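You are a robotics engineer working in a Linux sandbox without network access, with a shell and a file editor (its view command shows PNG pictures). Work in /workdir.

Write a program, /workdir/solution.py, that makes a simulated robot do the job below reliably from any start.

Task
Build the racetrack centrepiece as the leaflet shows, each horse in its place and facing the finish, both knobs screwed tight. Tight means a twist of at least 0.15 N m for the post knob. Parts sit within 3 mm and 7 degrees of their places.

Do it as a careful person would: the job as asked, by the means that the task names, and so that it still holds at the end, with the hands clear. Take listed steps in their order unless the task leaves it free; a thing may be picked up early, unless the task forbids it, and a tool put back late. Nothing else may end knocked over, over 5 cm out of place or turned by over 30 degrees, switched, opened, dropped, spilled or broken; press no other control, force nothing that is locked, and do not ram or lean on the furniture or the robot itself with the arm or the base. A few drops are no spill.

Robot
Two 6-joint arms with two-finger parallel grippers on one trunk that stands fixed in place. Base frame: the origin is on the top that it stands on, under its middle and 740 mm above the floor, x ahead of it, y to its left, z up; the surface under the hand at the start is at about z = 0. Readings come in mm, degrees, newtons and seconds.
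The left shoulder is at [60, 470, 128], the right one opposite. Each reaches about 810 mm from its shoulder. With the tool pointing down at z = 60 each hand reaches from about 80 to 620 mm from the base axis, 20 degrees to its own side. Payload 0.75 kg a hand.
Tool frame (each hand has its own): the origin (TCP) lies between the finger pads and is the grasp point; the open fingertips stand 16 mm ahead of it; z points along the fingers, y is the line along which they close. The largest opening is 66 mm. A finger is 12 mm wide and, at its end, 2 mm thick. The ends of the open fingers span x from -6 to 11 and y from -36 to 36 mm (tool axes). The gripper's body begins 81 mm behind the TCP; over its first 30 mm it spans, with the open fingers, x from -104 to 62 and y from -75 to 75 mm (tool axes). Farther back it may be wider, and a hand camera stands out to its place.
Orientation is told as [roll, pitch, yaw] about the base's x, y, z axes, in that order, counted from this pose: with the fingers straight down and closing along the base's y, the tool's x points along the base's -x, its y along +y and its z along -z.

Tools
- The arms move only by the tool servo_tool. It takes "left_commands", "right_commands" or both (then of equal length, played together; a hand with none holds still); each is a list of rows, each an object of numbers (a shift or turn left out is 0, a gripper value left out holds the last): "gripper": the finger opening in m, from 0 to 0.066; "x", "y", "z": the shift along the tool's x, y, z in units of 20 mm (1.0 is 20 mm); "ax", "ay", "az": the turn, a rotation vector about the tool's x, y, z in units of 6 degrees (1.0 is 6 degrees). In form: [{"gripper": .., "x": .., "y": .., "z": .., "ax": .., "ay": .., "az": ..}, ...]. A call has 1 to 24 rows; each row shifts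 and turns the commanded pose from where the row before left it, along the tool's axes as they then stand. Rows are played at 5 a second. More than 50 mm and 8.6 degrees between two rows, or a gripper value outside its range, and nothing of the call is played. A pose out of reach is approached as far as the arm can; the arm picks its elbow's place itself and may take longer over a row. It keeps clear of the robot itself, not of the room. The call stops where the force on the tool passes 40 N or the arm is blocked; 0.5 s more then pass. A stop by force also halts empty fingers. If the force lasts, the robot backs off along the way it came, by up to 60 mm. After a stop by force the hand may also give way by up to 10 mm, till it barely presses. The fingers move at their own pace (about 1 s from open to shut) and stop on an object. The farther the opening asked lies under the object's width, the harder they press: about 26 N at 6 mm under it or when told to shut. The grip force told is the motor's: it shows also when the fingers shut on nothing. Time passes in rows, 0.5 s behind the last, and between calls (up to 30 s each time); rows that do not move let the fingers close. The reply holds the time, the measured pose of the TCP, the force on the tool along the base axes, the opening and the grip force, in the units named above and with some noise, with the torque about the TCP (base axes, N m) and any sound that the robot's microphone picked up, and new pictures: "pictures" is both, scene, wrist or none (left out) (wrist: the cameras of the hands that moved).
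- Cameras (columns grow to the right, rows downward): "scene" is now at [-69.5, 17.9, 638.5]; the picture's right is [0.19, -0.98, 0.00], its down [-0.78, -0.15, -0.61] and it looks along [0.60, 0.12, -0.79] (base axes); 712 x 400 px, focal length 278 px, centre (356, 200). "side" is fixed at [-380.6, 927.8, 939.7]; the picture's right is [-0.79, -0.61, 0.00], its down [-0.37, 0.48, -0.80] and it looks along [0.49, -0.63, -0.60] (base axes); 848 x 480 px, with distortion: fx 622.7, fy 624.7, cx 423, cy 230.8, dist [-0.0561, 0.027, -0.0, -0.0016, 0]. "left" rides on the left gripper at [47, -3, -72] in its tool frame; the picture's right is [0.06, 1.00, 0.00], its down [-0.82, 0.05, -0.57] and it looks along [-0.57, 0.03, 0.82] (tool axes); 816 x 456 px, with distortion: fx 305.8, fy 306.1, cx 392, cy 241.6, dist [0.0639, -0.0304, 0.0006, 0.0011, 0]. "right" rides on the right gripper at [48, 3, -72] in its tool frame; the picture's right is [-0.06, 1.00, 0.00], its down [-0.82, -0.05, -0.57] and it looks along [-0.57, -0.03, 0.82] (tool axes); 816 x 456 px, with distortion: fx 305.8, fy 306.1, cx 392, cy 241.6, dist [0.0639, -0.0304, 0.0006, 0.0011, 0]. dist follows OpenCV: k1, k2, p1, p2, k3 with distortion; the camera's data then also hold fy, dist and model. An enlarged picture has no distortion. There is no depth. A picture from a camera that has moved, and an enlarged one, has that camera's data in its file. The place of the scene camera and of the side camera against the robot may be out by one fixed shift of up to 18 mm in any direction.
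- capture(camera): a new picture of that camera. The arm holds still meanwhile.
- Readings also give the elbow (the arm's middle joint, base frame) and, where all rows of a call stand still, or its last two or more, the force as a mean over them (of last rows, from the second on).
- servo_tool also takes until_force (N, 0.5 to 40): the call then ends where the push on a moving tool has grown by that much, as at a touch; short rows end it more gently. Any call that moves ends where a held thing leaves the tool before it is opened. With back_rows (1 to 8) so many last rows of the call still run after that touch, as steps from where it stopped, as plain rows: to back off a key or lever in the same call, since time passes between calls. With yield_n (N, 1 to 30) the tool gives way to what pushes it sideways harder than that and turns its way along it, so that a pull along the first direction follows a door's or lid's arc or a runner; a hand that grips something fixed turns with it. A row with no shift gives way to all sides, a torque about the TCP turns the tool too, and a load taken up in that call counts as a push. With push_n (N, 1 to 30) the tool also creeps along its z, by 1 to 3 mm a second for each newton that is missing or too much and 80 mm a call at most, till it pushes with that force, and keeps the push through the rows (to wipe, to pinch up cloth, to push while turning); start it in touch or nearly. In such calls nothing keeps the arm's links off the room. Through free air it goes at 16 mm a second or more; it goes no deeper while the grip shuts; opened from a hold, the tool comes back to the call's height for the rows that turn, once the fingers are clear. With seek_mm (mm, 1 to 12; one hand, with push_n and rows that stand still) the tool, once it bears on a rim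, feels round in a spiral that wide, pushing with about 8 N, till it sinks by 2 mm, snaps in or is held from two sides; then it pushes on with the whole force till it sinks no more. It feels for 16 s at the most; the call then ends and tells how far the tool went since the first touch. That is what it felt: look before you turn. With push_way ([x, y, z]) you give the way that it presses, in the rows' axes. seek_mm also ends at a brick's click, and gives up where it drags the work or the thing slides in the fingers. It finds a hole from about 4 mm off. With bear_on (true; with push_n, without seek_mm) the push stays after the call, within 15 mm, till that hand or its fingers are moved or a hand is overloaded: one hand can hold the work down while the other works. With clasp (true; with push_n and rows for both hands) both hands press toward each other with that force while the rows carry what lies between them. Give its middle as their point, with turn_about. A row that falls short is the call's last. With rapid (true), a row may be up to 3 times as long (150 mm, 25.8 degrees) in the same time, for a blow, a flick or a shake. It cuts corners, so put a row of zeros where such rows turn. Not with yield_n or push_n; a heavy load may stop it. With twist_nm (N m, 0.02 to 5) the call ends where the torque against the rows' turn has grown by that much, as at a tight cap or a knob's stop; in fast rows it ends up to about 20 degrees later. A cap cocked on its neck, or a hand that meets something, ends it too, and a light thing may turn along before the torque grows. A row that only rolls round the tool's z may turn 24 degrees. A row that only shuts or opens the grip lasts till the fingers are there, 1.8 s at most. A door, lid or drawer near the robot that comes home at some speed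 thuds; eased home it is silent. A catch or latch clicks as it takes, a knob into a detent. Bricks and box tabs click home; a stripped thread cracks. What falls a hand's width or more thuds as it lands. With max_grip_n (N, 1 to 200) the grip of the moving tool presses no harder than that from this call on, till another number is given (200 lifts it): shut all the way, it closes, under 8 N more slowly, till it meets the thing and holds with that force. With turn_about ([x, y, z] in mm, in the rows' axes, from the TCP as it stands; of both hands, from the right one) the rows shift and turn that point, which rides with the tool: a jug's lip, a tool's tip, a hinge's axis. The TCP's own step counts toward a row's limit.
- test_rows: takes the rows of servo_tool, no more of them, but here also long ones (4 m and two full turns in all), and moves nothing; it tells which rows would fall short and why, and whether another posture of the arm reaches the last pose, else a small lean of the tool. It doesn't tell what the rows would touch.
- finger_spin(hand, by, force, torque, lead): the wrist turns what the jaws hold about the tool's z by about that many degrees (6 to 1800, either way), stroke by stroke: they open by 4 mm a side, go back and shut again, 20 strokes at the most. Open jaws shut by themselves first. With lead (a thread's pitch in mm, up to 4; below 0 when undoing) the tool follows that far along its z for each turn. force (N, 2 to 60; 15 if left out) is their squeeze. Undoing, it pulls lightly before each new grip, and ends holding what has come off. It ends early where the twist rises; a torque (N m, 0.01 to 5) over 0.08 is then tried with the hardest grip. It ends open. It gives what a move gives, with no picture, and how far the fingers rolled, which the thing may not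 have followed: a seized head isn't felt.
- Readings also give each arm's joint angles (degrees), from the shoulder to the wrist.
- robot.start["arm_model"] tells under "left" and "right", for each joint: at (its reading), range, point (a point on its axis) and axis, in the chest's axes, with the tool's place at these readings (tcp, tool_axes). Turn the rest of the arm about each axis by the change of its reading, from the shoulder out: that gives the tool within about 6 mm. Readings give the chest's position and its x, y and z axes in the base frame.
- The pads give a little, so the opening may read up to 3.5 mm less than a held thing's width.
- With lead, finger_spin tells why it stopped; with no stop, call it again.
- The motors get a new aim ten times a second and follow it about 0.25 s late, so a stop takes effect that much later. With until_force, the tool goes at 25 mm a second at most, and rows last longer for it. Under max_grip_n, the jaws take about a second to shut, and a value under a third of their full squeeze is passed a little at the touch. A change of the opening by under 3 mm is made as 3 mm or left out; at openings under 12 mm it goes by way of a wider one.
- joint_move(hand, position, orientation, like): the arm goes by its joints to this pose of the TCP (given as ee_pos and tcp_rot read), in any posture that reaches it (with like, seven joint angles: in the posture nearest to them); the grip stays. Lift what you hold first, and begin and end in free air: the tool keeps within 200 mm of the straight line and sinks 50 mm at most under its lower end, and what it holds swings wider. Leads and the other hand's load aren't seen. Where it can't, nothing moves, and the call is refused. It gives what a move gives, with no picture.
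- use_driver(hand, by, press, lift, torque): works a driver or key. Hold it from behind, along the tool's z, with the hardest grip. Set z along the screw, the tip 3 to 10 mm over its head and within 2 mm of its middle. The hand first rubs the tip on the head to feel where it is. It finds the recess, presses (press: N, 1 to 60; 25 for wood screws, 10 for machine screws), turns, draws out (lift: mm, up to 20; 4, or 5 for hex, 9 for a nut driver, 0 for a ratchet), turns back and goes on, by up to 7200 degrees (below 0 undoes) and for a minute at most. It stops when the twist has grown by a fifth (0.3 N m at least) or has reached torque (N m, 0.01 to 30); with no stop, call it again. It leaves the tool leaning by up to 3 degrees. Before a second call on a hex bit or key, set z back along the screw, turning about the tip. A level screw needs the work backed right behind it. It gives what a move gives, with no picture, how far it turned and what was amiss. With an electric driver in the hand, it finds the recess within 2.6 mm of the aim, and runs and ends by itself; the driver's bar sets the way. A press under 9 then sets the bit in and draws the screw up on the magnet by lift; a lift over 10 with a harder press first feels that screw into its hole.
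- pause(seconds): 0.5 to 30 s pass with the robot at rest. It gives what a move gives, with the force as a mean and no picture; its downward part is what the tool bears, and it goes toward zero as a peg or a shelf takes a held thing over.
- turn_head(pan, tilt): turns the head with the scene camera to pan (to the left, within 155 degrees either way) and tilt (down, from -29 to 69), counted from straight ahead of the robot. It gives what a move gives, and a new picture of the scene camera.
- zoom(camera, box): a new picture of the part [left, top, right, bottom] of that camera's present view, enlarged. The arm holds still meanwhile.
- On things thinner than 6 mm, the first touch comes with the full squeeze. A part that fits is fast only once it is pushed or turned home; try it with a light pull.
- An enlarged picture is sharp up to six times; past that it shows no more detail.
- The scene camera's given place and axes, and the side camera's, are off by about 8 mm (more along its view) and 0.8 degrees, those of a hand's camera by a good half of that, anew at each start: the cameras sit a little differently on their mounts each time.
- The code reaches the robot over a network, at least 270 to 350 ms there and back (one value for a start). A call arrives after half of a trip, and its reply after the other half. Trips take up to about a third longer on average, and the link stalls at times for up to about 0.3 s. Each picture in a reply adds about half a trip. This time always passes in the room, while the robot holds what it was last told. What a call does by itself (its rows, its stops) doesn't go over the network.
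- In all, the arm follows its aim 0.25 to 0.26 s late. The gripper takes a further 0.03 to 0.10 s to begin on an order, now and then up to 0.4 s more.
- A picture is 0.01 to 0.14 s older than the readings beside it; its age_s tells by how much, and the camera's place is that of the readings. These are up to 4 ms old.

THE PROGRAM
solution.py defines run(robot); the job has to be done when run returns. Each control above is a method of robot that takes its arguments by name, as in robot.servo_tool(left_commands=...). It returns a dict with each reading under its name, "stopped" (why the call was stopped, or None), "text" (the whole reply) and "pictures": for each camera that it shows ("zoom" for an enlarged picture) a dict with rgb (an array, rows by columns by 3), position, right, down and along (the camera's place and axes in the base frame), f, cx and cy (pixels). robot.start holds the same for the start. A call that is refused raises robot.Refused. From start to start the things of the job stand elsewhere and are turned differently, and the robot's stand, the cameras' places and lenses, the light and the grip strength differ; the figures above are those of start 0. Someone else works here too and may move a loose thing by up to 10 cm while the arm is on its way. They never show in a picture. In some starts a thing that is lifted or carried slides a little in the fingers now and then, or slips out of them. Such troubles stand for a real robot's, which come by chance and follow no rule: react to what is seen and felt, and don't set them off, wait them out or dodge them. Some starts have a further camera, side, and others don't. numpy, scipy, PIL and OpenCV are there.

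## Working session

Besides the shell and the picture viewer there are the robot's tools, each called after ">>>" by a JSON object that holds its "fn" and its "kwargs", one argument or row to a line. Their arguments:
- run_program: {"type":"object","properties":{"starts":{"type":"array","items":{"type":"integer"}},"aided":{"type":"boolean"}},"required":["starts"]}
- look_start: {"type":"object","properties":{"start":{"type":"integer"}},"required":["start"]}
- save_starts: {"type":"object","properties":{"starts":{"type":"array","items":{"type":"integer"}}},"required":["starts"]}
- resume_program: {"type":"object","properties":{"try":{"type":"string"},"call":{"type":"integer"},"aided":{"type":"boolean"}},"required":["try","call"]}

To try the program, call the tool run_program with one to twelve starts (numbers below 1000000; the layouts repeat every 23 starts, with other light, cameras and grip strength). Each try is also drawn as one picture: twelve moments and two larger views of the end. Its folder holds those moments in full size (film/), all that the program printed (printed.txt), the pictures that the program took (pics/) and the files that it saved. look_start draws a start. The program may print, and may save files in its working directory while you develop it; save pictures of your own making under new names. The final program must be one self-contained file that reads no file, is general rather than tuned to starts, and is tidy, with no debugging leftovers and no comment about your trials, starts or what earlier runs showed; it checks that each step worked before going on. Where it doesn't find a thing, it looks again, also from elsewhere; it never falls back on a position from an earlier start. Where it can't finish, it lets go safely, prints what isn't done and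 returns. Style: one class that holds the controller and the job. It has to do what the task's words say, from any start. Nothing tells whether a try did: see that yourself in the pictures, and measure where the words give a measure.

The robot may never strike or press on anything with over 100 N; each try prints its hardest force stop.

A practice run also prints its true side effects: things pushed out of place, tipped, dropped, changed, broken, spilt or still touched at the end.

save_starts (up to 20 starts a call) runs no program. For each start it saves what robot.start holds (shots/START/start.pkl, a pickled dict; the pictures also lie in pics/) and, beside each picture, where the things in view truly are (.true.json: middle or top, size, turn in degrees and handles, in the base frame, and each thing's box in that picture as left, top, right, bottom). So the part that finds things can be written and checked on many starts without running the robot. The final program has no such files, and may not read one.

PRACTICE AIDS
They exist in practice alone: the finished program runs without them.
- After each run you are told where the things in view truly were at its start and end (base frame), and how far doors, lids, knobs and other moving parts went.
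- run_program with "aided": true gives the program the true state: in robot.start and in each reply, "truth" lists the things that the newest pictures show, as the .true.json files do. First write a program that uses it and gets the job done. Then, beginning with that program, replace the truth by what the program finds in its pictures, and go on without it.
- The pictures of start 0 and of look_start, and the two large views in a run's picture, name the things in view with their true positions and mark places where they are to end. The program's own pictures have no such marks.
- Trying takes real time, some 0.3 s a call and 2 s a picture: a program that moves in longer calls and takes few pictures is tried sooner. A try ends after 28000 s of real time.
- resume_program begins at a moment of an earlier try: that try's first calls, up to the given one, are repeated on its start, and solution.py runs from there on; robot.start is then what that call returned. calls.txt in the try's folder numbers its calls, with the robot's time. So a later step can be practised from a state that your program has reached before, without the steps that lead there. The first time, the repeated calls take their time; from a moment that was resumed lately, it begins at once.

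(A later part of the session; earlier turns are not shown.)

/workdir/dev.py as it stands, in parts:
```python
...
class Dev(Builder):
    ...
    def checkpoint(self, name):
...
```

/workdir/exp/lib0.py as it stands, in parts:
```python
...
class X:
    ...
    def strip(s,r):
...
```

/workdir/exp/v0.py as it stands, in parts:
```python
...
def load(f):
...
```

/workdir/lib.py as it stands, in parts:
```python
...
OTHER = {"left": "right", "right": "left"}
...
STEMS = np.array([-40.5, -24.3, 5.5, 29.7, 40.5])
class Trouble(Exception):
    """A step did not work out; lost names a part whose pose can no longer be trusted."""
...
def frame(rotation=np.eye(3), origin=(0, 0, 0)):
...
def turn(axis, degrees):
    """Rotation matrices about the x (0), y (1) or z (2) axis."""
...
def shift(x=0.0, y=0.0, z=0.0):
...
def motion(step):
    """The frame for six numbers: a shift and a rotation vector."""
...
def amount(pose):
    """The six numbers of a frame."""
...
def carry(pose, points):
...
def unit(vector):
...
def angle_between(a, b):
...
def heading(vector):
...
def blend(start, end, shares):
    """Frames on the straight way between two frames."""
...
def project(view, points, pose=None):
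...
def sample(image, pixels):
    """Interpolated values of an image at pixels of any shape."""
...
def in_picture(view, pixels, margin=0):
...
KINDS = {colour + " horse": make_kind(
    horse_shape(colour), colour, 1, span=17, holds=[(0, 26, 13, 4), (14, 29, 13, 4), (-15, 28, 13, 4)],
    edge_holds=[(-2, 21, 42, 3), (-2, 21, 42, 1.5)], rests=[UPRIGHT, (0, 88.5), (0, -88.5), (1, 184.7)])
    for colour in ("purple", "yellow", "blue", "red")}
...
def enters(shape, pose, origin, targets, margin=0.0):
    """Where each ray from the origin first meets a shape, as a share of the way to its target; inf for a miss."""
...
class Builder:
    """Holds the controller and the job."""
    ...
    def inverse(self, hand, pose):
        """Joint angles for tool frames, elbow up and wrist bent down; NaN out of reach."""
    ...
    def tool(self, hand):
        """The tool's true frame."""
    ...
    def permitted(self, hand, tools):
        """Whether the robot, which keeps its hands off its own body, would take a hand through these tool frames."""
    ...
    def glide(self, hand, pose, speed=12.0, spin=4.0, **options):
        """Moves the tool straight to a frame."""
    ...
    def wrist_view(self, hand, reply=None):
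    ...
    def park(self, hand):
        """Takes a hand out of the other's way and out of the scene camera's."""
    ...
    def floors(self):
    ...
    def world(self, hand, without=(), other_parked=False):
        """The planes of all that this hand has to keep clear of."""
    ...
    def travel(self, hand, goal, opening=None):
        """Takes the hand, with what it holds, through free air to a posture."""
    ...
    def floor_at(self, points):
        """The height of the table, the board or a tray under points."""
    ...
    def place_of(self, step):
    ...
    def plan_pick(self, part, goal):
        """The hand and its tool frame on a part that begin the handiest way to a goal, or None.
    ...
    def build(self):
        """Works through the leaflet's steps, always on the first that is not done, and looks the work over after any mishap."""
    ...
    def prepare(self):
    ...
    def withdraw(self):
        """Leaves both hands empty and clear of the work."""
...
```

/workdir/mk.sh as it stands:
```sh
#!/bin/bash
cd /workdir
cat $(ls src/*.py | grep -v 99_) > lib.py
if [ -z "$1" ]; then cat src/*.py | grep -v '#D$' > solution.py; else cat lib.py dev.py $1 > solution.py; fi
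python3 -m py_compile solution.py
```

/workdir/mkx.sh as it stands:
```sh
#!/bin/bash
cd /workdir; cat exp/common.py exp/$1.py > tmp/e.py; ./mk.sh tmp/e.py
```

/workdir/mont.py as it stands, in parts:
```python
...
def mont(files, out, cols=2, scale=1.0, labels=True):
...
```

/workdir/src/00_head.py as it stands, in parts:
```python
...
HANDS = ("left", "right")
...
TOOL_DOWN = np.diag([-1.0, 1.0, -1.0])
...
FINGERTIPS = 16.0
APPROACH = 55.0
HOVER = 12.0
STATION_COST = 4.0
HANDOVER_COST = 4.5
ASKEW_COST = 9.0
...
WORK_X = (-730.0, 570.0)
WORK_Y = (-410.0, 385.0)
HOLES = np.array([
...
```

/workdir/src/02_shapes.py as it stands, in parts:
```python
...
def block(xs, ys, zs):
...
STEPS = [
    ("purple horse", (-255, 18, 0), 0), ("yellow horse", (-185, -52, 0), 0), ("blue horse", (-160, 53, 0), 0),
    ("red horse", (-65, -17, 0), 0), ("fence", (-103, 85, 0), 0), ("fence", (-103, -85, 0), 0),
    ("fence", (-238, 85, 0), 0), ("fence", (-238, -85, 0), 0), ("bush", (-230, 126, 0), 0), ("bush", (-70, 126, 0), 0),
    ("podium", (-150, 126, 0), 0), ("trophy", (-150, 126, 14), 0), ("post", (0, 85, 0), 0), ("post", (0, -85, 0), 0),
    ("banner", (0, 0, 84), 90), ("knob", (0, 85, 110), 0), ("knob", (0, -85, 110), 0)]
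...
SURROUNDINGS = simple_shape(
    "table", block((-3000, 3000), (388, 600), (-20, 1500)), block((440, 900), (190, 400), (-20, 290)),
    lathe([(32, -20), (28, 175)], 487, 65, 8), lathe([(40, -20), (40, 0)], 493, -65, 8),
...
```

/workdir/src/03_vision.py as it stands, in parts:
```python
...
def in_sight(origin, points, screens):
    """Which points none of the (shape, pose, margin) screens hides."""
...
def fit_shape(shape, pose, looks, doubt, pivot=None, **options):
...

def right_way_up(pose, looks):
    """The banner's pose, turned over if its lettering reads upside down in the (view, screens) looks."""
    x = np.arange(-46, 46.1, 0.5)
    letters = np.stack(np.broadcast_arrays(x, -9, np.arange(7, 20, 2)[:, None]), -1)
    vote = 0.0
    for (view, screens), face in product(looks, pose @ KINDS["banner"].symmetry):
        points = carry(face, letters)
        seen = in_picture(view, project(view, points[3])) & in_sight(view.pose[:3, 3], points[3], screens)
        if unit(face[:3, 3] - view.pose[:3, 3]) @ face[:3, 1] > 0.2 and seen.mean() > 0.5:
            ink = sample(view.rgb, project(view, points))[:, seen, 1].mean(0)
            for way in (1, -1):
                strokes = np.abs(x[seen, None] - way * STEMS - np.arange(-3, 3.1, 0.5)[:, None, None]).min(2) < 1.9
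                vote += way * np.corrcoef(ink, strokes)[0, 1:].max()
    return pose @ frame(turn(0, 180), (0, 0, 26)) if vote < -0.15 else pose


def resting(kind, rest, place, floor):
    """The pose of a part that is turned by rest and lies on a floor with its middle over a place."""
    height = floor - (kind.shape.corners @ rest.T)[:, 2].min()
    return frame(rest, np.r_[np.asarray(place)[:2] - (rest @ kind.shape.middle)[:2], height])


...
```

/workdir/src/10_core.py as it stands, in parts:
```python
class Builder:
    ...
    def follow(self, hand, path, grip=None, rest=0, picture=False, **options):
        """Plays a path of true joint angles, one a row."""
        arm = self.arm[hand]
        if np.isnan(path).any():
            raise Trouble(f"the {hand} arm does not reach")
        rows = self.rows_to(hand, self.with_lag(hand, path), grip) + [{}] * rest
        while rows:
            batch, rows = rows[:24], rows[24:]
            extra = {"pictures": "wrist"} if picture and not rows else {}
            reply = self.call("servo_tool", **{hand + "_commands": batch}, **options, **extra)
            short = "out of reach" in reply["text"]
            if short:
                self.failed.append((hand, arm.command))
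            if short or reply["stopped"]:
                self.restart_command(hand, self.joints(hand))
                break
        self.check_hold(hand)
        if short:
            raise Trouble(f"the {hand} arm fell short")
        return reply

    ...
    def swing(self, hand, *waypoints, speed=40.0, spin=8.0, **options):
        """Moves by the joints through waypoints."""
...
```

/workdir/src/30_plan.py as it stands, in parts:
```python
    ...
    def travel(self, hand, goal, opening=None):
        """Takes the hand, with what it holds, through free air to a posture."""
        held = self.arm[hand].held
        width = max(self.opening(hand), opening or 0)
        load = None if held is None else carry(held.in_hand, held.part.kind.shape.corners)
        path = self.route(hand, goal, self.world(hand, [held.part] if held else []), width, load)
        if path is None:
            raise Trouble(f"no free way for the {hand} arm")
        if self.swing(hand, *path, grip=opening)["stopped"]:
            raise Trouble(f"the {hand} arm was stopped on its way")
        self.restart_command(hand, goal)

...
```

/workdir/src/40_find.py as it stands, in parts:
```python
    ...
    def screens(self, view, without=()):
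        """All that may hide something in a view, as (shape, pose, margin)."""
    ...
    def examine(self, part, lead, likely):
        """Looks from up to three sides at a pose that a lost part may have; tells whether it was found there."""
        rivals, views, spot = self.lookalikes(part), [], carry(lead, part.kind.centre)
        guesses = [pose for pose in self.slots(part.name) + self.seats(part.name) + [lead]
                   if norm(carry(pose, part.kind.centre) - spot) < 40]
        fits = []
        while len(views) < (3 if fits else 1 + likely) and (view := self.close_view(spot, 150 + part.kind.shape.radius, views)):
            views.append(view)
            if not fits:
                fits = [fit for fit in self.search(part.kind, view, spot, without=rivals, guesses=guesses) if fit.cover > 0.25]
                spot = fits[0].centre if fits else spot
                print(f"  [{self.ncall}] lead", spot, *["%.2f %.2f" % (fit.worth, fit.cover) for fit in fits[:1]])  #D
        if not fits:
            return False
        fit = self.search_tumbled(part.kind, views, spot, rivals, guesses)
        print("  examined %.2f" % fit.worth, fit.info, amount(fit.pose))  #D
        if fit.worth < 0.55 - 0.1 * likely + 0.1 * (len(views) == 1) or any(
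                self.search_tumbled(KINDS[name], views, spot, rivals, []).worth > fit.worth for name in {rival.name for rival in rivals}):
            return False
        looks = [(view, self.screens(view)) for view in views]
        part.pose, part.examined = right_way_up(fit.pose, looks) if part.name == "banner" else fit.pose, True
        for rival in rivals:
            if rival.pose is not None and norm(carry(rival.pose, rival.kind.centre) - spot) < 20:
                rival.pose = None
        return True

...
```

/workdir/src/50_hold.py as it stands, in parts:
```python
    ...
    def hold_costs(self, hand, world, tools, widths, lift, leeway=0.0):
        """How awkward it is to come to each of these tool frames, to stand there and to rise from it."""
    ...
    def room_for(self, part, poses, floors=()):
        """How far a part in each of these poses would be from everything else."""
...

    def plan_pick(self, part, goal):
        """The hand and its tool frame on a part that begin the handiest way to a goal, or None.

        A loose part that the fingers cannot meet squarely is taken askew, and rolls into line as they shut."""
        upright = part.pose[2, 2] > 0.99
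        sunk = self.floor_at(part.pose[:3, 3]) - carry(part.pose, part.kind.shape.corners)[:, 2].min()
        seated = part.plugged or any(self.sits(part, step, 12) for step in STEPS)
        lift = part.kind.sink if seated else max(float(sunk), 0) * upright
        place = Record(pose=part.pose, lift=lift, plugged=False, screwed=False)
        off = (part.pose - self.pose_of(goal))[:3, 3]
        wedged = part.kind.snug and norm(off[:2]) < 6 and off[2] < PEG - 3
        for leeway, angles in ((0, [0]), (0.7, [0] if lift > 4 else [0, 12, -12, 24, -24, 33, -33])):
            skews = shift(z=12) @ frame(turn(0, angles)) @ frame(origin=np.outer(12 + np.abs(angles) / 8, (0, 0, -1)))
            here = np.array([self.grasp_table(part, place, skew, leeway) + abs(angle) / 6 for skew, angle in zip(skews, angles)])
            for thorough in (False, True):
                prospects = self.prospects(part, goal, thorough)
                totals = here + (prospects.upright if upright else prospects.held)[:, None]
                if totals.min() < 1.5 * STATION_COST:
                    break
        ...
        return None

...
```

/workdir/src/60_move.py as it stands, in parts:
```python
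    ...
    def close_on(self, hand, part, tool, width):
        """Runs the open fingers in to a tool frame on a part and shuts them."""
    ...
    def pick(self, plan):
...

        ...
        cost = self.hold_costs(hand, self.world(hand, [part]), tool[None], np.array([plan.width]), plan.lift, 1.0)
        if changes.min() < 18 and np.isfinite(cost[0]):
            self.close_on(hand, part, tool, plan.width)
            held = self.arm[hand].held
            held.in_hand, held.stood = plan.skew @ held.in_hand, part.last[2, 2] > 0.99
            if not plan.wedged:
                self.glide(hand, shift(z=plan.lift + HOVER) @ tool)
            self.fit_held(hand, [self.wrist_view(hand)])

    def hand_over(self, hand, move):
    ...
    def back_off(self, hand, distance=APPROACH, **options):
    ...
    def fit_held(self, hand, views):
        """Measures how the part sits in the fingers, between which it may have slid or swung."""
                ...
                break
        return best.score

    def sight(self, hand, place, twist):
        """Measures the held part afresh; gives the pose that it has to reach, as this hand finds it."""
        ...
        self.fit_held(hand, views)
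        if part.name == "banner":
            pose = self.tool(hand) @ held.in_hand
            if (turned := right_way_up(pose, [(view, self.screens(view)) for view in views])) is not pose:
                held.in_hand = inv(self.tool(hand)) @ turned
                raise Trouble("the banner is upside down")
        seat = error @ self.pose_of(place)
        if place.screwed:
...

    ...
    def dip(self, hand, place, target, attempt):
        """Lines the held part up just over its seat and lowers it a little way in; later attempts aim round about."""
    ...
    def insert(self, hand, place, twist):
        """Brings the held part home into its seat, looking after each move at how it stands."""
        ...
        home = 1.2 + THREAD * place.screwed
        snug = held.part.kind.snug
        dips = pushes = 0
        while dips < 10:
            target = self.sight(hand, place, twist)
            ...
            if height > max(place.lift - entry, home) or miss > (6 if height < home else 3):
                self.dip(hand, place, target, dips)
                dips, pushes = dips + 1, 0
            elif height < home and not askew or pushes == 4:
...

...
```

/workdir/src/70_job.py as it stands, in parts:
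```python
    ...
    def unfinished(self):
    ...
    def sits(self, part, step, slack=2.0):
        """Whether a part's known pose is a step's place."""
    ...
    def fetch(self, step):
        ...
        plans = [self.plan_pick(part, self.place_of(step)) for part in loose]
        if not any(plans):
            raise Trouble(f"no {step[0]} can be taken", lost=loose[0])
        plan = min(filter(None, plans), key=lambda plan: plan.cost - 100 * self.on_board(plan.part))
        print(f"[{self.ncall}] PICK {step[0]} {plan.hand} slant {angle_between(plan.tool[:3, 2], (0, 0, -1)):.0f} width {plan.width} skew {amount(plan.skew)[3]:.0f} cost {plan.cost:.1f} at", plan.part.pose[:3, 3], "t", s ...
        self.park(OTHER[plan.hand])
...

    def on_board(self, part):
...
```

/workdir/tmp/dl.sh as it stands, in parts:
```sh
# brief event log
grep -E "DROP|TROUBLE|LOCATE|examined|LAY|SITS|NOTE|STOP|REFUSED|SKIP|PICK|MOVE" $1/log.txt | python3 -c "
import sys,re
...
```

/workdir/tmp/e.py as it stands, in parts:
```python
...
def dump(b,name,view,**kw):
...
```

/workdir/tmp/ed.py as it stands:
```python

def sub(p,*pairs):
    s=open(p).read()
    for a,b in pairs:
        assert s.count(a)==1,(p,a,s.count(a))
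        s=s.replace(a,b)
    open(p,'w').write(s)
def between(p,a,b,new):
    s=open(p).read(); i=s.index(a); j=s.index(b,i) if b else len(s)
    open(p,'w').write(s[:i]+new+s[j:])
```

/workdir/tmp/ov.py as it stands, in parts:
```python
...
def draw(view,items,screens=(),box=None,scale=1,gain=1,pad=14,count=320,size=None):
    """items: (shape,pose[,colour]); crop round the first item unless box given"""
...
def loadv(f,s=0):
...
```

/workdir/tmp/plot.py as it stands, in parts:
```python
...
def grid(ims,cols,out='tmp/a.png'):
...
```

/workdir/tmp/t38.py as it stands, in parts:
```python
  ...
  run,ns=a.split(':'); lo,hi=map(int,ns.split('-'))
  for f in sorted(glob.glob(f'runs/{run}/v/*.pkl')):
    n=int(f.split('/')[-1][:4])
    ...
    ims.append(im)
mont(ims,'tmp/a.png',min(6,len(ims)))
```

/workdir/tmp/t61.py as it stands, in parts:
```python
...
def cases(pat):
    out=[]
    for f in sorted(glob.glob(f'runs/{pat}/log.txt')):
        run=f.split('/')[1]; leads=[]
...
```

```bash
cd /workdir && cat > tmp/e1.py <<'EOF'
from ed import *
between('src/03_vision.py','def right_way_up(','def resting(','''def lettering_vote(pose, view, screens):
    """Above 0 if a view shows the banner's lettering the way up that a pose has it, below 0 if the other way."""
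    x = np.arange(-46, 46.1, 0.5)
    letters = np.stack(np.broadcast_arrays(x, -9, np.arange(7, 20, 2)[:, None]), -1)
    vote = 0.0
    for face in pose @ KINDS["banner"].symmetry:
        points = carry(face, letters)
        seen = in_picture(view, project(view, points[3])) & in_sight(view.pose[:3, 3], points[3], screens)
        if unit(face[:3, 3] - view.pose[:3, 3]) @ face[:3, 1] > 0.2 and seen.mean() > 0.5:
            ink = sample(view.rgb, project(view, points))[:, seen, 1].mean(0)
            for way in (1, -1):
                strokes = np.abs(x[seen, None] - way * STEMS - np.arange(-3, 3.1, 0.5)[:, None, None]).min(2) < 1.9
                vote += way * np.corrcoef(ink, strokes)[0, 1:].max()
    return vote


def peg_vote(pose, view, screens):
    """Above 0 if a view shows the podium's peg, or the lack of it, at the end that a pose has it, below 0 if not."""
    camera = carry(inv(pose), view.pose[:3, 3]) - (0, 0, 10)
    end, beside = np.sign(camera[2]), 6 * unit(np.cross(camera, (0, 0, 1)))
    points = carry(pose, np.outer(10 + end * np.arange(13, 20), (0, 0, 1)) + beside * [[[0]], [[1]], [[-1]]])
    flat = points.reshape(-1, 3)
    if not np.all(in_picture(view, project(view, flat)) & in_sight(view.pose[:3, 3], flat, screens)):
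        return 0.0
    middle, *sides = sample(view.rgb, project(view, points)).astype(float)
    contrast = np.median(norm(middle - sides, axis=2).min(0) / (middle.mean(1) + 30))
    return -end * np.clip(contrast / 0.4 - 1, -1, 1) * abs(unit(camera)[2])


def right_way_up(name, pose, looks):
    """The pose of a part whose outline is much the same both ways up, turned over if (view, screens) looks say so."""
    vote = {"banner": lettering_vote, "podium": peg_vote}.get(name)
    if vote and sum(vote(pose, *look) for look in looks) < -0.15:
        return pose @ frame(turn(0, 180), (0, 0, KINDS[name].shape.corners[:, 2].max()))
    return pose


''')
sub('src/40_find.py',('''right_way_up(fit.pose, looks) if part.name == "banner" else fit.pose, True''','''right_way_up(part.name, fit.pose, looks), True'''))
sub('src/60_move.py',('''        if part.name == "banner":
            pose = self.tool(hand) @ held.in_hand
            if (turned := right_way_up(pose, [(view, self.screens(view)) for view in views])) is not pose:
                held.in_hand = inv(self.tool(hand)) @ turned
                raise Trouble("the banner is upside down")
''',''),('''                break
        return best.score
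''','''                break
        if (turned := right_way_up(held.part.name, best.pose, looks)) is not best.pose:
            held.in_hand = inv(tool) @ turned
            raise Trouble(f"the {held.part.name} is upside down")
'''))
EOF
python3 tmp/e1.py && ./mkx.sh e9 && cat > tmp/t80.py <<'EOF'
import sys,glob,re; sys.path.insert(0,'tmp')
from ov import *
name=sys.argv[1]; fn={'podium':peg_vote,'banner':lettering_vote}[name]
for run in sorted(glob.glob('runs/02[5-7]*')+glob.glob('runs/03*')):
    L=open(run+'/log.txt').read(); P=[(int(n),k) for n,k in re.findall(r'\[(\d+)\] PICK (\w+)',L)]+[(9999,'')]
    rg=[(a[0],b[0]) for a,b in zip(P,P[1:]) if a[1]==name]; out=[]
    for f in sorted(glob.glob(run+'/v/*.pkl')):
        n=int(f.split('/')[-1][:4])
        if 'pano' in f or not any(lo<n<=min(hi,lo+40) for lo,hi in rg): continue
        b,v=loadv(f); cam=f.split('_')[-1][:-4]
        for h,a in b.arm.items():
            if a.held and a.held.part.name==name and cam!=OTHER[h] and len(out)<(9 if '103' not in run else 16):
                p=a.held.part; looks=[(v,b.screens(v,[p]))]
                pose=fit_shape(p.kind.shape,b.tool(h)@a.held.in_hand,looks,(2,2,2,1,1,1)).pose
                x=fn(pose,*looks[0])
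                if x or cam==h: out.append('%s%.2f'%('W' if cam==h else cam[1],x))
    print(run[5:],' '.join(out).replace('0.','.'))
EOF
python3 tmp/t80.py podium
```

```text
025_start23 W.21 W.36 l.25 W.46 l.28 W.22 l.34 W.38 W.67
025_start25 W-.29 W.64 W.16 W.14 W.56 W.74 W.57
025_start27 W.84 W.19 W.74 W.76 W.70
025_start30 W.77 W.07 W.86 W.31
025_start31 W.83 W.15 W.69
025_start32 W-.48 W.53 W.55 W.30
026_start23 W.35 W.57 l.31 W.52 l.22 W.48 l.36 W.41 W.58
026_start34 W.62 W.04 l.35 W.48 l.33 W.28 l.34 W.69 W.61
026_start47 W.57 W.32 l.36 W.66 l.26 W.52 l.31 W.42 W.59
026_start49 W.37 W.60 l.36 W.34 l.36 W.52 l.40 W.64 W.79
026_start51 W.90 W.64 W.47 W.56 W.49 W.46
026_start52 W.89 W-.98 W.65 W.66
026_start56 W.64 W.81 W.83 W.86 W-.01 W.62 W.61 W.65 W.67
027_start48 W-.02 W-.42 W1.00 W.78 s.65 W.34 r.19 W.34 r.37
027_start50 W-.09 W.61 W.27 W.44 W.54 W.52 W.36
027_start53 W.91 W-.73 W-.74 W-.73
027_start54 W.76 W.71 W.71 W.76 W.84 W.82
027_start55 W.65 W.85 W.90 W.91 W.76 s.78 W.47 W.74 W.70
027_start57 W.18 W.83 W.81 W.91 W.46 W.57 W.64 W.65
030_start53 W.84 W-.88 W-.19 W-.72
030_start54 W.85 W.77 W.23 W.42 W.15
030_start55 W.41 W.52 W.84 W.72
030_start57 W.30 W-.04 l.26 W-.08 l.35 W.22 l.34 W.48 W.76
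030_start69 W.37 W.29 W.50 W.32 W.44 W.43 W.16 W.14
030_start72 
031_start100 
031_start101 W.38 W-.39 W.85 W.47 W.34
031_start102 W.54 W.56 W.97 W.98 W.57 s.46 W.79
031_start103 W-.54 W-.35 W-.87 W-.86 W-.86 W-.86 W-.86 W-.86 W-.85 W-.85 W-.86 W-.86 W-.86 W-.86 W-.87 W-.87
031_start92 W.47 W.55 l.35 W.41 l.34 W.61 l.40 W.51 W.63
031_start93 W.27 W.33 l.30 W.48 l.31 W.33 l.27 W.49 W.23
031_start94 W-.20 W-.07 W-.16 W.86
031_start95 W.68 W.83 W.64 W.71 W.72 s-.14
031_start96 W.21 W.69 W.66 W.74 W.57 W.53
031_start97 W.84 W.79 W.79 W.98 W1.00
031_start98 W.64 W.87 s.66 l.19 W.76 s.65 l-.09 W.82 s.48
031_start99 W.92 W-.09 W.36 W.30
```

```bash
cd /workdir && cat > tmp/t81.py <<'EOF'
import sys,glob,re; sys.path.insert(0,'tmp')
from ov import *
name='podium'; D=[]
for run in sorted(glob.glob('runs/02[5-7]*')+glob.glob('runs/03*')):
    L=open(run+'/log.txt').read(); P=[(int(n),k) for n,k in re.findall(r'\[(\d+)\] PICK (\w+)',L)]+[(9999,'')]
    rg=[(a[0],b[0]) for a,b in zip(P,P[1:]) if a[1]==name]; c=0
    for f in sorted(glob.glob(run+'/v/*.pkl')):
        n=int(f.split('/')[-1][:4])
        if 'pano' in f or not any(lo<n<=min(hi,lo+50) for lo,hi in rg) or c>30: continue
        b,v=loadv(f); cam=f.split('_')[-1][:-4]
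        for h,a in b.arm.items():
            if a.held and a.held.part.name==name:
                p=a.held.part; looks=[(v,b.screens(v,[p]))]
                fit=fit_shape(p.kind.shape,b.tool(h)@a.held.in_hand,looks,(2,2,2,1,1,1))
                if fit.score>.5 and peg_vote(fit.pose,*looks[0]):
                    px=project(v,carry(fit.pose,p.kind.shape.corners)); lo=np.maximum(px.min(0)-40,0).astype(int); hi=(px.max(0)+40).astype(int)
                    v.rgb=v.rgb[lo[1]:hi[1],lo[0]:hi[0]].copy(); v.centre=v.centre-lo; c+=1
                    D.append((f[5:-4].replace('_start',':').replace('/v/',':'),fit.pose@frame(turn(0,180),(0,0,20)) if '103' in run else fit.pose,v))
pickle.dump(D,open('tmp/pod.pkl','wb')); print(len(D))
EOF
python3 tmp/t81.py; cat > tmp/t82.py <<'EOF'
import sys,glob,re; sys.path.insert(0,'tmp')
from ov import *
D=pickle.load(open('tmp/pod.pkl','rb')); V=np.array([peg_vote(p,v,[]) for f,p,v in D]); peg=np.array([carry(inv(p),v.pose[:3,3])[2]<10 for f,p,v in D])
for m in (peg,~peg): print(m.sum(),np.percentile(V[m],[0,1,2,5,10,25,50]))
ims=[]
for k in np.argsort(V)[:16]:
    f,p,v=D[k]; im=draw(v,[(KINDS['podium'].shape,p)],size=(150,150),count=10); cv2.putText(im,'%.2f '%V[k]+f[1:],(2,10),0,.35,(0,255,255)); ims.append(im)
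mont(ims,'tmp/a.png',8)
EOF
python3 tmp/t82.py
```

```text
276
28 [-0.42 -0.34 -0.27  0.01  0.41  0.63  0.86]
248 [-0.98 -0.74 -0.72 -0.11  0.15  0.33  0.52]
```

View /workdir/tmp/a.png

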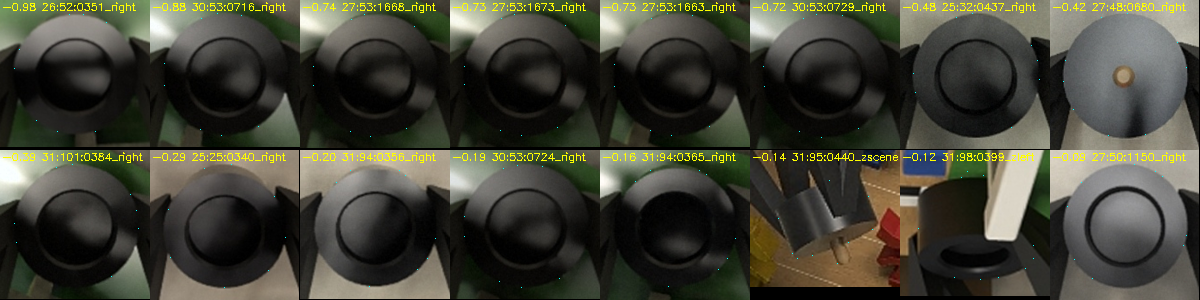

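```bash
cd /workdir && cat > tmp/e1.py <<'EOF'
from ed import *
sub('src/03_vision.py',('''    middle, *sides = sample(view.rgb, project(view, points)).astype(float)
    contrast = np.median(norm(middle - sides, axis=2).min(0) / (middle.mean(1) + 30))
    return -end * np.clip(contrast / 0.4 - 1, -1, 1) * abs(unit(camera)[2])
''','''    middle, *sides = sample(view.rgb, project(view, points)).astype(float)
    warmth = np.median(((middle - sides) @ (1, 0, -1)).min(0) / (middle.mean(1) + 30))
    return -end * np.clip(warmth / 0.14 - 1, -1, 1) * unit(camera)[2] ** 2
'''))
EOF
python3 tmp/e1.py && ./mkx.sh e9 && cat >> tmp/t82.py <<'EOF'
W=[]
for f,pose,view in D:
    camera = carry(inv(pose), view.pose[:3, 3]) - (0, 0, 10)
    end, beside = np.sign(camera[2]), 6 * unit(np.cross(camera, (0, 0, 1)))
    points = carry(pose, np.outer(10 + end * np.arange(13, 20), (0, 0, 1)) + beside * [[[0]], [[1]], [[-1]]])
    middle, *sides = sample(view.rgb, project(view, points)).astype(float)
    W.append((np.median(((middle - sides) @ (1, 0, -1)).min(0) / (middle.mean(1) + 30)),abs(unit(camera)[2])))
W=np.array(W); print(W[peg][np.argsort(W[peg,0])].T); print(W[~peg][np.argsort(-W[~peg,0])[:10]].T)
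EOF
python3 tmp/t82.py; python3 tmp/t80.py banner | awk '{n=0; for(i=2;i<=NF;i++) if ($i ~ /-/) n=1; if(n) print}'
```

```text
28 [-0.08 -0.07 -0.06  0.04  0.21  0.5   0.74]
248 [0.11 0.16 0.18 0.19 0.22 0.59 0.76]
[[-0.12  0.12  0.21  0.22  0.29  0.31  0.32  0.35  0.38  0.39  0.4   0.4   0.4   0.41  0.42  0.42  0.42  0.42  0.42  0.45  0.45  0.46  0.46  0.46  0.47  0.47  0.48  0.48]
 [ 0.19  0.7   0.71  0.56  0.7   0.71  1.    0.89  0.98  0.97  0.46  1.    0.86  0.86  0.85  0.86  0.86  0.85  0.87  0.86  0.86  0.86  0.65  0.86  0.87  0.86  0.94  0.87]]
[[0.07 0.05 0.05 0.05 0.04 0.04 0.04 0.04 0.03 0.03]
 [0.89 1.   0.97 0.96 0.99 0.91 0.94 0.88 0.91 0.88]]
```

```bash
cd /workdir && sed -i 's|warmth / 0.14 - 1|warmth / 0.12 - 1|' src/03_vision.py && cat > tmp/t83.py <<'EOF'
import sys,glob,re; sys.path.insert(0,'tmp')
from ov import *
ims=[]
for f in ['runs/031_start100/v/0393_right.pkl','runs/031_start100/v/0517_right.pkl','runs/031_start100/v/0390_pano.pkl',sorted(glob.glob('runs/031_start95/v/*pano.pkl'))[0],sorted(glob.glob('runs/031_start98/v/*pano.pkl'))[0]]:
    b,v=loadv(f)
    g=carry(b.bench,np.stack(np.meshgrid(np.arange(-740,500,1.),np.arange(450,340,-1.),-20),-1)[:,:,0])
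    im=np.ascontiguousarray(sample(v.rgb,project(v,g))[:,:,::-1]*(unit(g-v.pose[:3,3])@v.pose[:3,2]>.6)[...,None]).astype(np.uint8)
    for y,c in ((390,(0,0,255)),(400,(0,255,0)),(410,(255,0,0))): im[450-y,::8]=c
    ims.append(im)
cv2.imwrite('tmp/a.png',np.vstack(ims))
EOF
python3 tmp/t83.py
```

```text
Traceback (most recent call last):
  File "/workdir/tmp/t83.py", line 6, in <module>
    g=carry(b.bench,np.stack(np.meshgrid(np.arange(-740,500,1.),np.arange(450,340,-1.),-20),-1)[:,:,0])
  File "/workdir/lib.py", line 110, in carry
    return np.asarray(points, float) @ np.swapaxes(pose[..., :3, :3], -1, -2) + (
                                                   ~~~~^^^^^^^^^^^^^
TypeError: 'NoneType' object is not subscriptable
```

View /workdir/tmp/a.png

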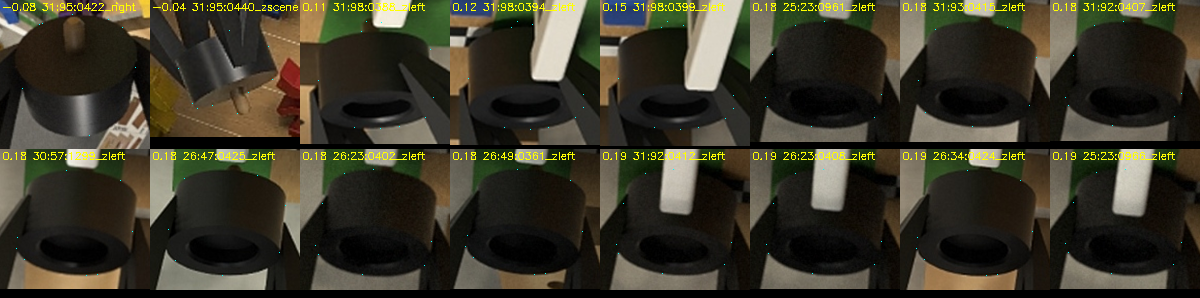

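```bash
cd /workdir && sed -i 's/g=carry(b.bench,/g=carry(b.board if b.bench is None else b.bench,/' tmp/t83.py && python3 tmp/t83.py && echo done
```

```text
done
```

View /workdir/tmp/a.png

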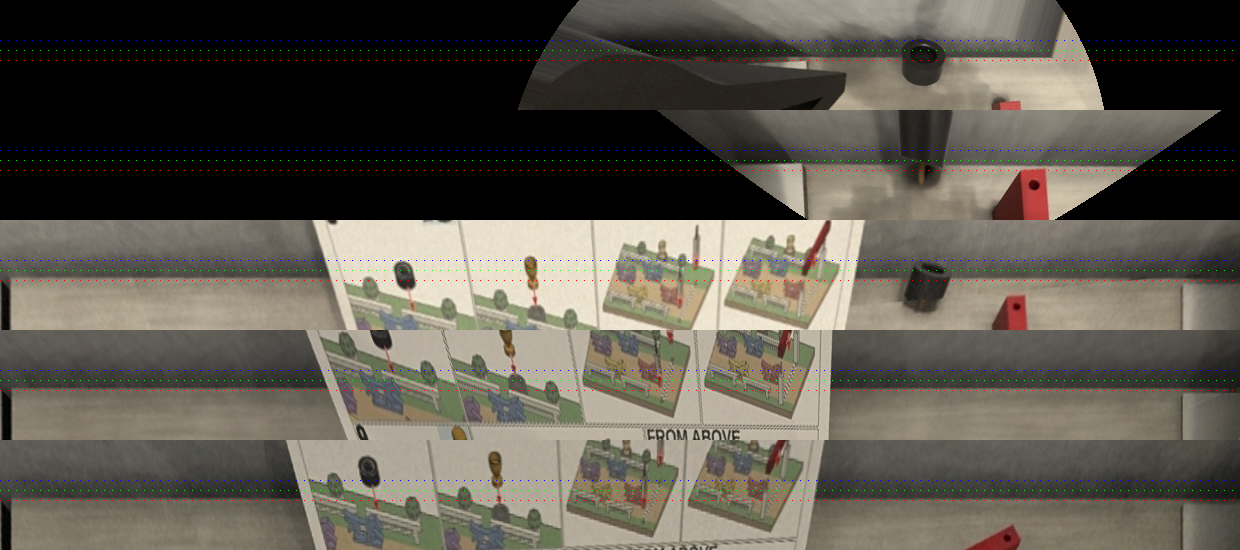

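```bash
cd /workdir && cat > tmp/e1.py <<'EOF'
from ed import *
sub('src/02_shapes.py',("block((-3000, 3000), (388, 600), (-20, 1500))","block((-3000, 3000), (400, 600), (-20, 1500))"))
sub('src/00_head.py',("WORK_Y = (-410.0, 385.0)","WORK_Y = (-410.0, 390.0)"))
sub('src/10_core.py',('''        if short:
            raise Trouble(f"the {hand} arm fell short")
        return reply
''','''        if short or reply["stopped"]:
            raise Trouble(f"the {hand} arm was stopped on its way")
        return reply
'''))
sub('src/30_plan.py',('''        if self.swing(hand, *path, grip=opening)["stopped"]:
            raise Trouble(f"the {hand} arm was stopped on its way")
''','''        self.swing(hand, *path, grip=opening)
'''))
sub('src/60_move.py',('''        snug = held.part.kind.snug
        dips = pushes = 0
''','''        snug, planned = held.part.kind.snug, held.in_hand
        dips = pushes = 0
'''),('''                self.dip(hand, place, target, dips)
''','''                if norm(amount(inv(planned) @ held.in_hand)) > 20:
                    raise Trouble(f"the {held.part.name} has shifted in the fingers")
                self.dip(hand, place, target, dips)
'''))
EOF
python3 tmp/e1.py && ./mkx.sh e9 && cat src/20_calib.py | grep -n "swing\|follow\|glide\|def \|except" ; cat > tmp/t84.py <<'EOF'
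import sys,glob,re,time; sys.path.insert(0,'tmp')
from ov import *
b,v=loadv('runs/031_start100/v/0393_right.pkl'); b.permitted=lambda *a:True
p=[p for p in b.parts if p.name=='podium'][0]; p.pose=motion([634,-243,9,4,32,-13])
t=time.time(); pl=b.plan_pick(p,b.place_of(STEPS[10])); print(time.time()-t, pl and (pl.hand,pl.cost,amount(pl.skew),angle_between(pl.tool[:3,2],(0,0,-1))))
EOF
python3 tmp/t84.py
```

```text
3:    def scene_view(self, reply, key):
7:    def hand_view(self, hand, picture):
10:    def wrist_view(self, hand, reply=None):
14:    def zoom(self, camera, points, margin=1.15):
25:    def balance(self, camera):
36:    def rough_board(self, view):
48:        for reach, step, swing, swing_step in ((120, 20, 180, 12), (24, 6, 12, 3), (6, 2, 3, 1)):
50:            trials = best + np.stack(np.meshgrid(shifts, shifts, np.arange(-swing, swing + 1, swing_step)), -1).reshape(-1, 3)
57:    def camera_by_holes(self, view, slack, widest=31):
90:    def find_board(self):
109:    def solve_calibration(self):
117:        def unpack(values):
121:        def misfit(values):
140:    def tool_frame(self, hand, point, lean=0.0, bearing=0.0, roll=0.0):
145:    def parked(self, hand):
156:    def park(self, hand):
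161:    def wake(self, hand):
164:        self.swing(hand, np.r_[self.joints(hand)[0], parked[1:]], parked, grip=WIDEST)
167:    def note_sighting(self, hand, view):
176:    def calibrate(self, hand):
192:            reply = self.swing(hand, joints, rest=1, picture=True)
194:        self.swing(hand, self.parked(hand), rest=2)
0.6489448547363281 ('right', np.float64(16.60671054084434), array([ 0.  ,  2.81, -1.2 , 12.  ,  0.  ,  0.  ]), np.float64(57.88760038077869))
```

```bash
cd /workdir && sed -n 136,166p src/20_calib.py; grep -n "^def " src/01_geom.py | tr '\n' ' '; grep -c "can be taken" runs/02[5-7]*/log.txt runs/03*/log.txt | grep -v ":0"; grep -c "landed on\|was missed" runs/02[5-7]*/log.txt runs/03*/log.txt | grep -v ":[0-2]$"
```

```text
            arm.offsets, arm.mount, arm.sag = own[:6], arm.told_mount @ motion(own[6:12]), own[12:]
        self.overview.pose = self.scene_pose = self.board @ self.scene_on_board
        return result

    def tool_frame(self, hand, point, lean=0.0, bearing=0.0, roll=0.0):
        """A tool frame at a point; the fingers lean towards a bearing counted from the arm's own line."""
        along = heading(np.asarray(point, float) - self.arm[hand].shoulder)
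        return frame(turn(2, along + bearing) @ turn(1, -lean) @ turn(2, roll - bearing) @ TOOL_DOWN, point)

    def parked(self, hand):
        """A posture beside the work in which the hand's camera watches the board, once that has been found."""
        arm = self.arm[hand]
        if self.board is None:
            return self.inverse(hand, self.tool_frame(hand, arm.shoulder * (1, 1, 0) + (270, 0, 300), 10))
        middle = carry(self.board, (-130, 0, 0))
        side = np.sign(arm.shoulder[1])
        point = np.array([330, side * max(abs(arm.shoulder[1]), side * middle[1] + 430), 280])
        lean = angle_between(middle - point - (0, 0, 70), (0, 0, -1)) - 40
        return self.inverse(hand, frame(turn(2, heading(middle - point)) @ turn(1, -lean) @ TOOL_DOWN, point))

    def park(self, hand):
        """Takes a hand out of the other's way and out of the scene camera's."""
        if np.abs(self.joints(hand) - self.parked(hand)).max() > 6:
            self.travel(hand, self.parked(hand), None if self.arm[hand].held else WIDEST)

    def wake(self, hand):
        """Draws the arm in from wherever it starts."""
        parked = self.parked(hand)
        self.swing(hand, np.r_[self.joints(hand)[0], parked[1:]], parked, grip=WIDEST)
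        self.restart_command(hand, parked)

4:def frame(rotation=np.eye(3), origin=(0, 0, 0)): 13:def turn(axis, degrees): 25:def shift(x=0.0, y=0.0, z=0.0): 29:def motion(step): 35:def amount(pose): 41:def carry(pose, points): 46:def unit(vector): 51:def angle_between(a, b): 55:def heading(vector): 59:def blend(start, end, shares): 64:def row_between(start, end): 72:def make_view(picture, pose, gains=1.0): 80:def told_pose(picture): 85:def project(view, points, pose=None): 99:def sight(view, pixels): 107:def onto_level(view, pixels, height): 113:def sample(image, pixels): 122:def in_picture(view, pixels, margin=0): 127:def dark_spots(rgb, widest=31): runs/027_start54/log.txt:5
runs/027_start55/log.txt:8
runs/030_start53/log.txt:1
runs/030_start54/log.txt:4
runs/030_start72/log.txt:3
runs/031_start100/log.txt:30
runs/031_start103/log.txt:26
runs/031_start97/log.txt:1
runs/027_start53/log.txt:5
runs/027_start55/log.txt:4
runs/030_start53/log.txt:3
```

```bash
cd /workdir && cat > tmp/e1.py <<'EOF'
from ed import *
sub('src/50_hold.py',('''        sunk = self.floor_at(part.pose[:3, 3]) - carry(part.pose, part.kind.shape.corners)[:, 2].min()
        seated = part.plugged or any(self.sits(part, step, 12) for step in STEPS)
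        lift = part.kind.sink if seated else max(float(sunk), 0) * upright
''','''        lift = self.depth_of(part)
'''),('''    def plan_pick(self, part, goal):''','''    def depth_of(self, part):
        """How far a part has to be lifted to be free of the hole that it stands in."""
        if part.plugged or any(self.sits(part, step, 12) for step in STEPS):
            return part.kind.sink
        sunk = self.floor_at(part.pose[:3, 3]) - carry(part.pose, part.kind.shape.corners)[:, 2].min()
        return max(float(sunk), 0) * (part.pose[2, 2] > 0.9)

    def plan_shove(self, part):
        """The hand and the two tool frames for a push with shut fingers that leaves a part in more room, or None."""
        centre, corners = carry(part.pose, part.kind.centre), carry(part.pose, part.kind.shape.corners)
        lean, roll = (grid.ravel() for grid in np.meshgrid((-20, 0, 20, 35, 50, 62), (0, 60, -60, 180)))
        bottom, shoves = corners[:, 2].min(), []
        walls = [(shape, pose) for shape, pose in self.floors()[1:] if pose[2, 3] > bottom + 8]
        for hand, way in product(HANDS, turn(2, np.arange(0, 360, 22.5))[:, :, 0]):
            shoulder, end = self.arm[hand].shoulder, centre + SHOVE * way
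            room = self.room_for(part, frame(origin=np.outer(np.linspace(0, SHOVE, 5), way)) @ part.pose, walls)
            if room.min() < min(room[0], 2) - 2 or np.any(carry(inv(self.bench), end)[:2] < (WORK_X[0] + 80, WORK_Y[0] + 80)):
                continue
            touch = centre - 150 * way * (1 - min(enters(part.kind.shape, part.pose, centre - 150 * way, centre[None], 11)[0], 1))
            attitudes = turn(2, heading(centre - shoulder)) @ turn(1, -lean) @ turn(2, roll) @ TOOL_DOWN
            tools = [frame(attitudes, touch + way * far) @ shift(z=3 - FINGERTIPS) for far in np.linspace(0, SHOVE + 6, 3)]
            cost = np.max([self.hold_costs(hand, self.world(hand, [part], other_parked=True), stage, 0 * lean, 0, 0.5)
                           for stage in tools], 0) / 3 - min(room[-1], 40) / 8 + abs(norm((end - shoulder)[:2]) - 400) / 12
            shoves += [Record(hand=hand, start=tools[0][k], end=tools[-1][k], cost=cost[k]) for k in np.flatnonzero(np.isfinite(cost))]
        return next((shove for shove in sorted(shoves, key=lambda shove: shove.cost)[:40]
                     if self.permitted(shove.hand, np.array([shove.start, shove.end]))), None)

    def plan_pick(self, part, goal):'''))
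sub('src/00_head.py',("HOVER = 12.0\n","HOVER = 12.0\nSHOVE = 45.0\n"))
sub('src/60_move.py',('''        if changes.min() < 18 and np.isfinite(cost[0]):
            self.close_on(hand, part, tool, plan.width)
            held = self.arm[hand].held
            held.in_hand, held.stood = plan.skew @ held.in_hand, part.last[2, 2] > 0.99
            if not plan.wedged:
                self.glide(hand, shift(z=plan.lift + HOVER) @ tool)
            self.fit_held(hand, [self.wrist_view(hand)])
''','''        if changes.min() > 18 or np.isinf(cost[0]):
            self.failed.append((hand, plan.tool))
            return
        self.close_on(hand, part, tool, plan.width)
        held = self.arm[hand].held
        held.in_hand, held.stood = plan.skew @ held.in_hand, part.last[2, 2] > 0.99
        if not plan.wedged:
            self.glide(hand, shift(z=plan.lift + HOVER) @ tool)
        self.fit_held(hand, [self.wrist_view(hand)])

    def shove(self, part, plan):
        """Slowly pushes a part that cannot be taken where it lies."""
        hand = plan.hand
        self.park(OTHER[hand])
        self.travel(hand, self.inverse(hand, plan.start @ shift(z=-APPROACH)), 0)
        self.glide(hand, plan.start, speed=10)
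        self.glide(hand, plan.end, speed=2.5, rest=1)
        part.pose = plan.end @ inv(plan.start) @ part.pose
        self.glide(hand, blend(plan.end, plan.start, np.array([0.1]))[0], speed=5)
        self.back_off(hand)
'''))
sub('src/70_job.py',('''        if not any(plans):
            raise Trouble(f"no {step[0]} can be taken", lost=loose[0])
        plan = min(filter(None, plans), key=lambda plan: plan.cost - 100 * self.on_board(plan.part))
''','''        plan = min(filter(None, plans), key=lambda plan: plan.cost - 100 * self.on_board(plan.part), default=None)
        part = plan.part if plan else loose[0]
        misses = sum(norm((tool - part.pose)[:3, 3]) < part.kind.shape.radius + 10 for _, tool in self.failed)
        if (plan is None or misses > 3) and part.examined and self.depth_of(part) < 4 and (shove := self.plan_shove(part)):
            print(f"[{self.ncall}] SHOVE", shove.hand, amount(shove.start), (shove.end - shove.start)[:3, 3])  #D
            self.shove(part, shove)
            plan = None
        if plan is None:
            raise Trouble(f"no {step[0]} can be taken", lost=part)
'''))
EOF
python3 tmp/e1.py && ./mkx.sh e9 && sed -i 's/SKIP|PICK/SKIP|SHOVE|PICK/' tmp/dl.sh && cat > tmp/t85.py <<'EOF'
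import sys,glob,re,time; sys.path.insert(0,'tmp')
from ov import *
for run in sys.argv[1:]:
    L=open(f'runs/{run}/log.txt').read().split('\n'); last=None; seen=[]
    for l in L:
        if 'examined' in l and float(l.split()[1])>.44: last=np.array(l.split('[')[-1].strip('] ').split(),float)
        m=re.match(r'\[(\d+)\] TROUBLE (?:no (.*) can be|the fingers landed on the (.*)|the (.*) was missed)',l)
        if m and last is not None and all(norm(last[:3]-s)>15 for s in seen):
            seen.append(last[:3]); n=int(m[1]); name=m[2] or m[3] or m[4]
            f=[f for f in sorted(glob.glob(f'runs/{run}/v/*.pkl')) if int(f.split('/')[-1][:4])<=n][-1]
            b,v=loadv(f); b.permitted=lambda *a:True; b.failed=[]
            p=min([p for p in b.parts if p.name==name and p.step is None],key=lambda p:0 if p.pose is None else 1+norm(p.pose[:3,3]-last[:3])); p.pose=motion(last)
            st=[s for s in b.unfinished() if s[0]==name][0]
            pl=b.plan_pick(p,b.place_of(st)); t=time.time(); s=b.plan_shove(p)
            print(run,n,name,last.round(),'bench',carry(inv(b.bench),last[:3])[:2].round(),'depth %.0f'%b.depth_of(p),'pick',pl and round(pl.cost),'| %.1fs'%(time.time()-t),s and (s.hand,round(s.cost),(s.end-s.start)[:2,3].round(),angle_between(s.start[:3,2],(0,0,-1)).round(), s.start[2,3].round()))
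EOF
python3 tmp/t85.py 027_start5{3,4,5} 030_start{53,54,72} 031_start{100,103,97}
```

```text
027_start53 534 red horse [ 362. -117.   34.   88.  -29.  -46.] bench [-18.  41.] depth 0 pick 8 | 0.5s ('right', -5, array([-47., -20.]), np.float64(0.0), np.float64(48.0))
027_start53 1539 bush [499. -34.  12. -65.  62.  75.] bench [-111.  173.] depth 0 pick 20 | 0.1s ('right', 17, array([  0., -51.]), np.float64(20.0), np.float64(28.0))
027_start54 592 fence [338. 214.  24. -65. -64.  71.] bench [-286.   99.] depth 0 pick 12 | 0.3s None
027_start54 618 fence [197. 316.  22.  71.  66.  66.] bench [-393.  -38.] depth 0 pick 11 | 0.2s None
027_start55 402 fence [242. -43.  25.  69.  70.  70.] bench [-77. -76.] depth 0 pick 8 | 0.2s ('right', 11, array([ 0., 51.]), np.float64(0.0), np.float64(38.0))
027_start55 866 blue horse [366. 243.  38.  89. -33. -37.] bench [-367.   37.] depth 0 pick 7 | 0.2s ('left', -2, array([51.,  0.]), np.float64(0.0), np.float64(51.0))
027_start55 1105 red horse [338. 122.  41.  73. -65. -69.] bench [-245.   14.] depth 0 pick 13 | 0.1s ('left', 8, array([  0., -51.]), np.float64(20.0), np.float64(54.0))
030_start53 595 bush [ 490. -153.   12.  -50.   71.   57.] bench [  9. 172.] depth 0 pick 21 | 0.1s ('right', 10, array([  0., -51.]), np.float64(20.0), np.float64(28.0))
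030_start54 502 fence [335. 222.  25.  62. -80. -80.] bench [-294.   96.] depth 0 pick 10 | 0.2s ('left', 2, array([  0., -51.]), np.float64(0.0), np.float64(38.0))
030_start54 528 fence [136. 333.  34. 141. 112.   0.] bench [-413.  -99.] depth 0 pick None | 0.1s ('left', 22, array([20., 47.]), np.float64(0.0), np.float64(24.0))
030_start72 1441 banner [494. 209.  18.   0.   0.   0.] bench [-148.  128.] depth 2 pick 2 | 0.1s None
030_start72 1467 banner [ 614. -225.   -2.    0.    0.   85.] bench [279. 271.] depth 2 pick 13 | 0.3s ('right', 10, array([-47., -20.]), np.float64(35.0), np.float64(22.0))
031_start100 393 podium [ 635. -243.   10.    4.   32.  -14.] bench [182. 378.] depth 0 pick 20 | 0.1s None
031_start100 433 podium [ 646. -245.   25.  147.  -73.  -45.] bench [184. 389.] depth 0 pick 9 | 0.1s None
031_start103 750 podium [469. 263.  20.   0.   0.   0.] bench [-231.  102.] depth 11 pick None | 0.2s None
031_start97 305 fence [425. 128.  23.  75. -59. -59.] bench [-258.   84.] depth 0 pick 19 | 0.2s None
031_start97 1107 knob [523. 361.  30.   0. 180.   0.] bench [-485.  195.] depth 0 pick 11 | 0.3s ('left', -2, array([-47.,  20.]), np.float64(0.0), np.float64(26.0))
```

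```bash
cd /workdir && cat > tmp/e1.py <<'EOF'
from ed import *
sub('src/50_hold.py',('''                           for stage in tools], 0) / 3 - min(room[-1], 40) / 8 + abs(norm((end - shoulder)[:2]) - 400) / 12
''','''                           for stage in tools], 0) / 3
            cost += abs(norm((end - shoulder)[:2]) - 400) / 12 - min(room[-1], 40) / 8 + np.ptp(self.floor_at(corners + SHOVE * way)) / 3
'''))
EOF
python3 tmp/e1.py && cat > exp/e18.py <<'EOF'
START=int(os.getcwd().split('start')[-1])
FORCE={100:['banner'],103:['knob']}.get(START,[])
_fetch=Builder.fetch
def fetch(self,step):
    if step[0] in FORCE:
        FORCE.remove(step[0]); part=[p for p in self.parts if p.name==step[0] and p.step is None and p.pose is not None][0]
        s=self.plan_shove(part)
        if s:
            print(f"[{self.ncall}] SHOVE", s.hand, amount(s.start), (s.end - s.start)[:3, 3]); self.shove(part,s); raise Trouble('forced shove',lost=part)
    _fetch(self,step)
Builder.fetch=fetch
def main(b):
    b.prepare()
    print('board',amount(b.board),len(b.sightings))
    b.checkpoint('survey'); print([p.name for p in b.parts if p.pose is None])
    b.build(); b.withdraw()
    print('left',[s[0] for s in b.unfinished()],'t',b.reading['t'],file=OUT)
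EOF
./mkx.sh e18
```

```text
(no output)
```

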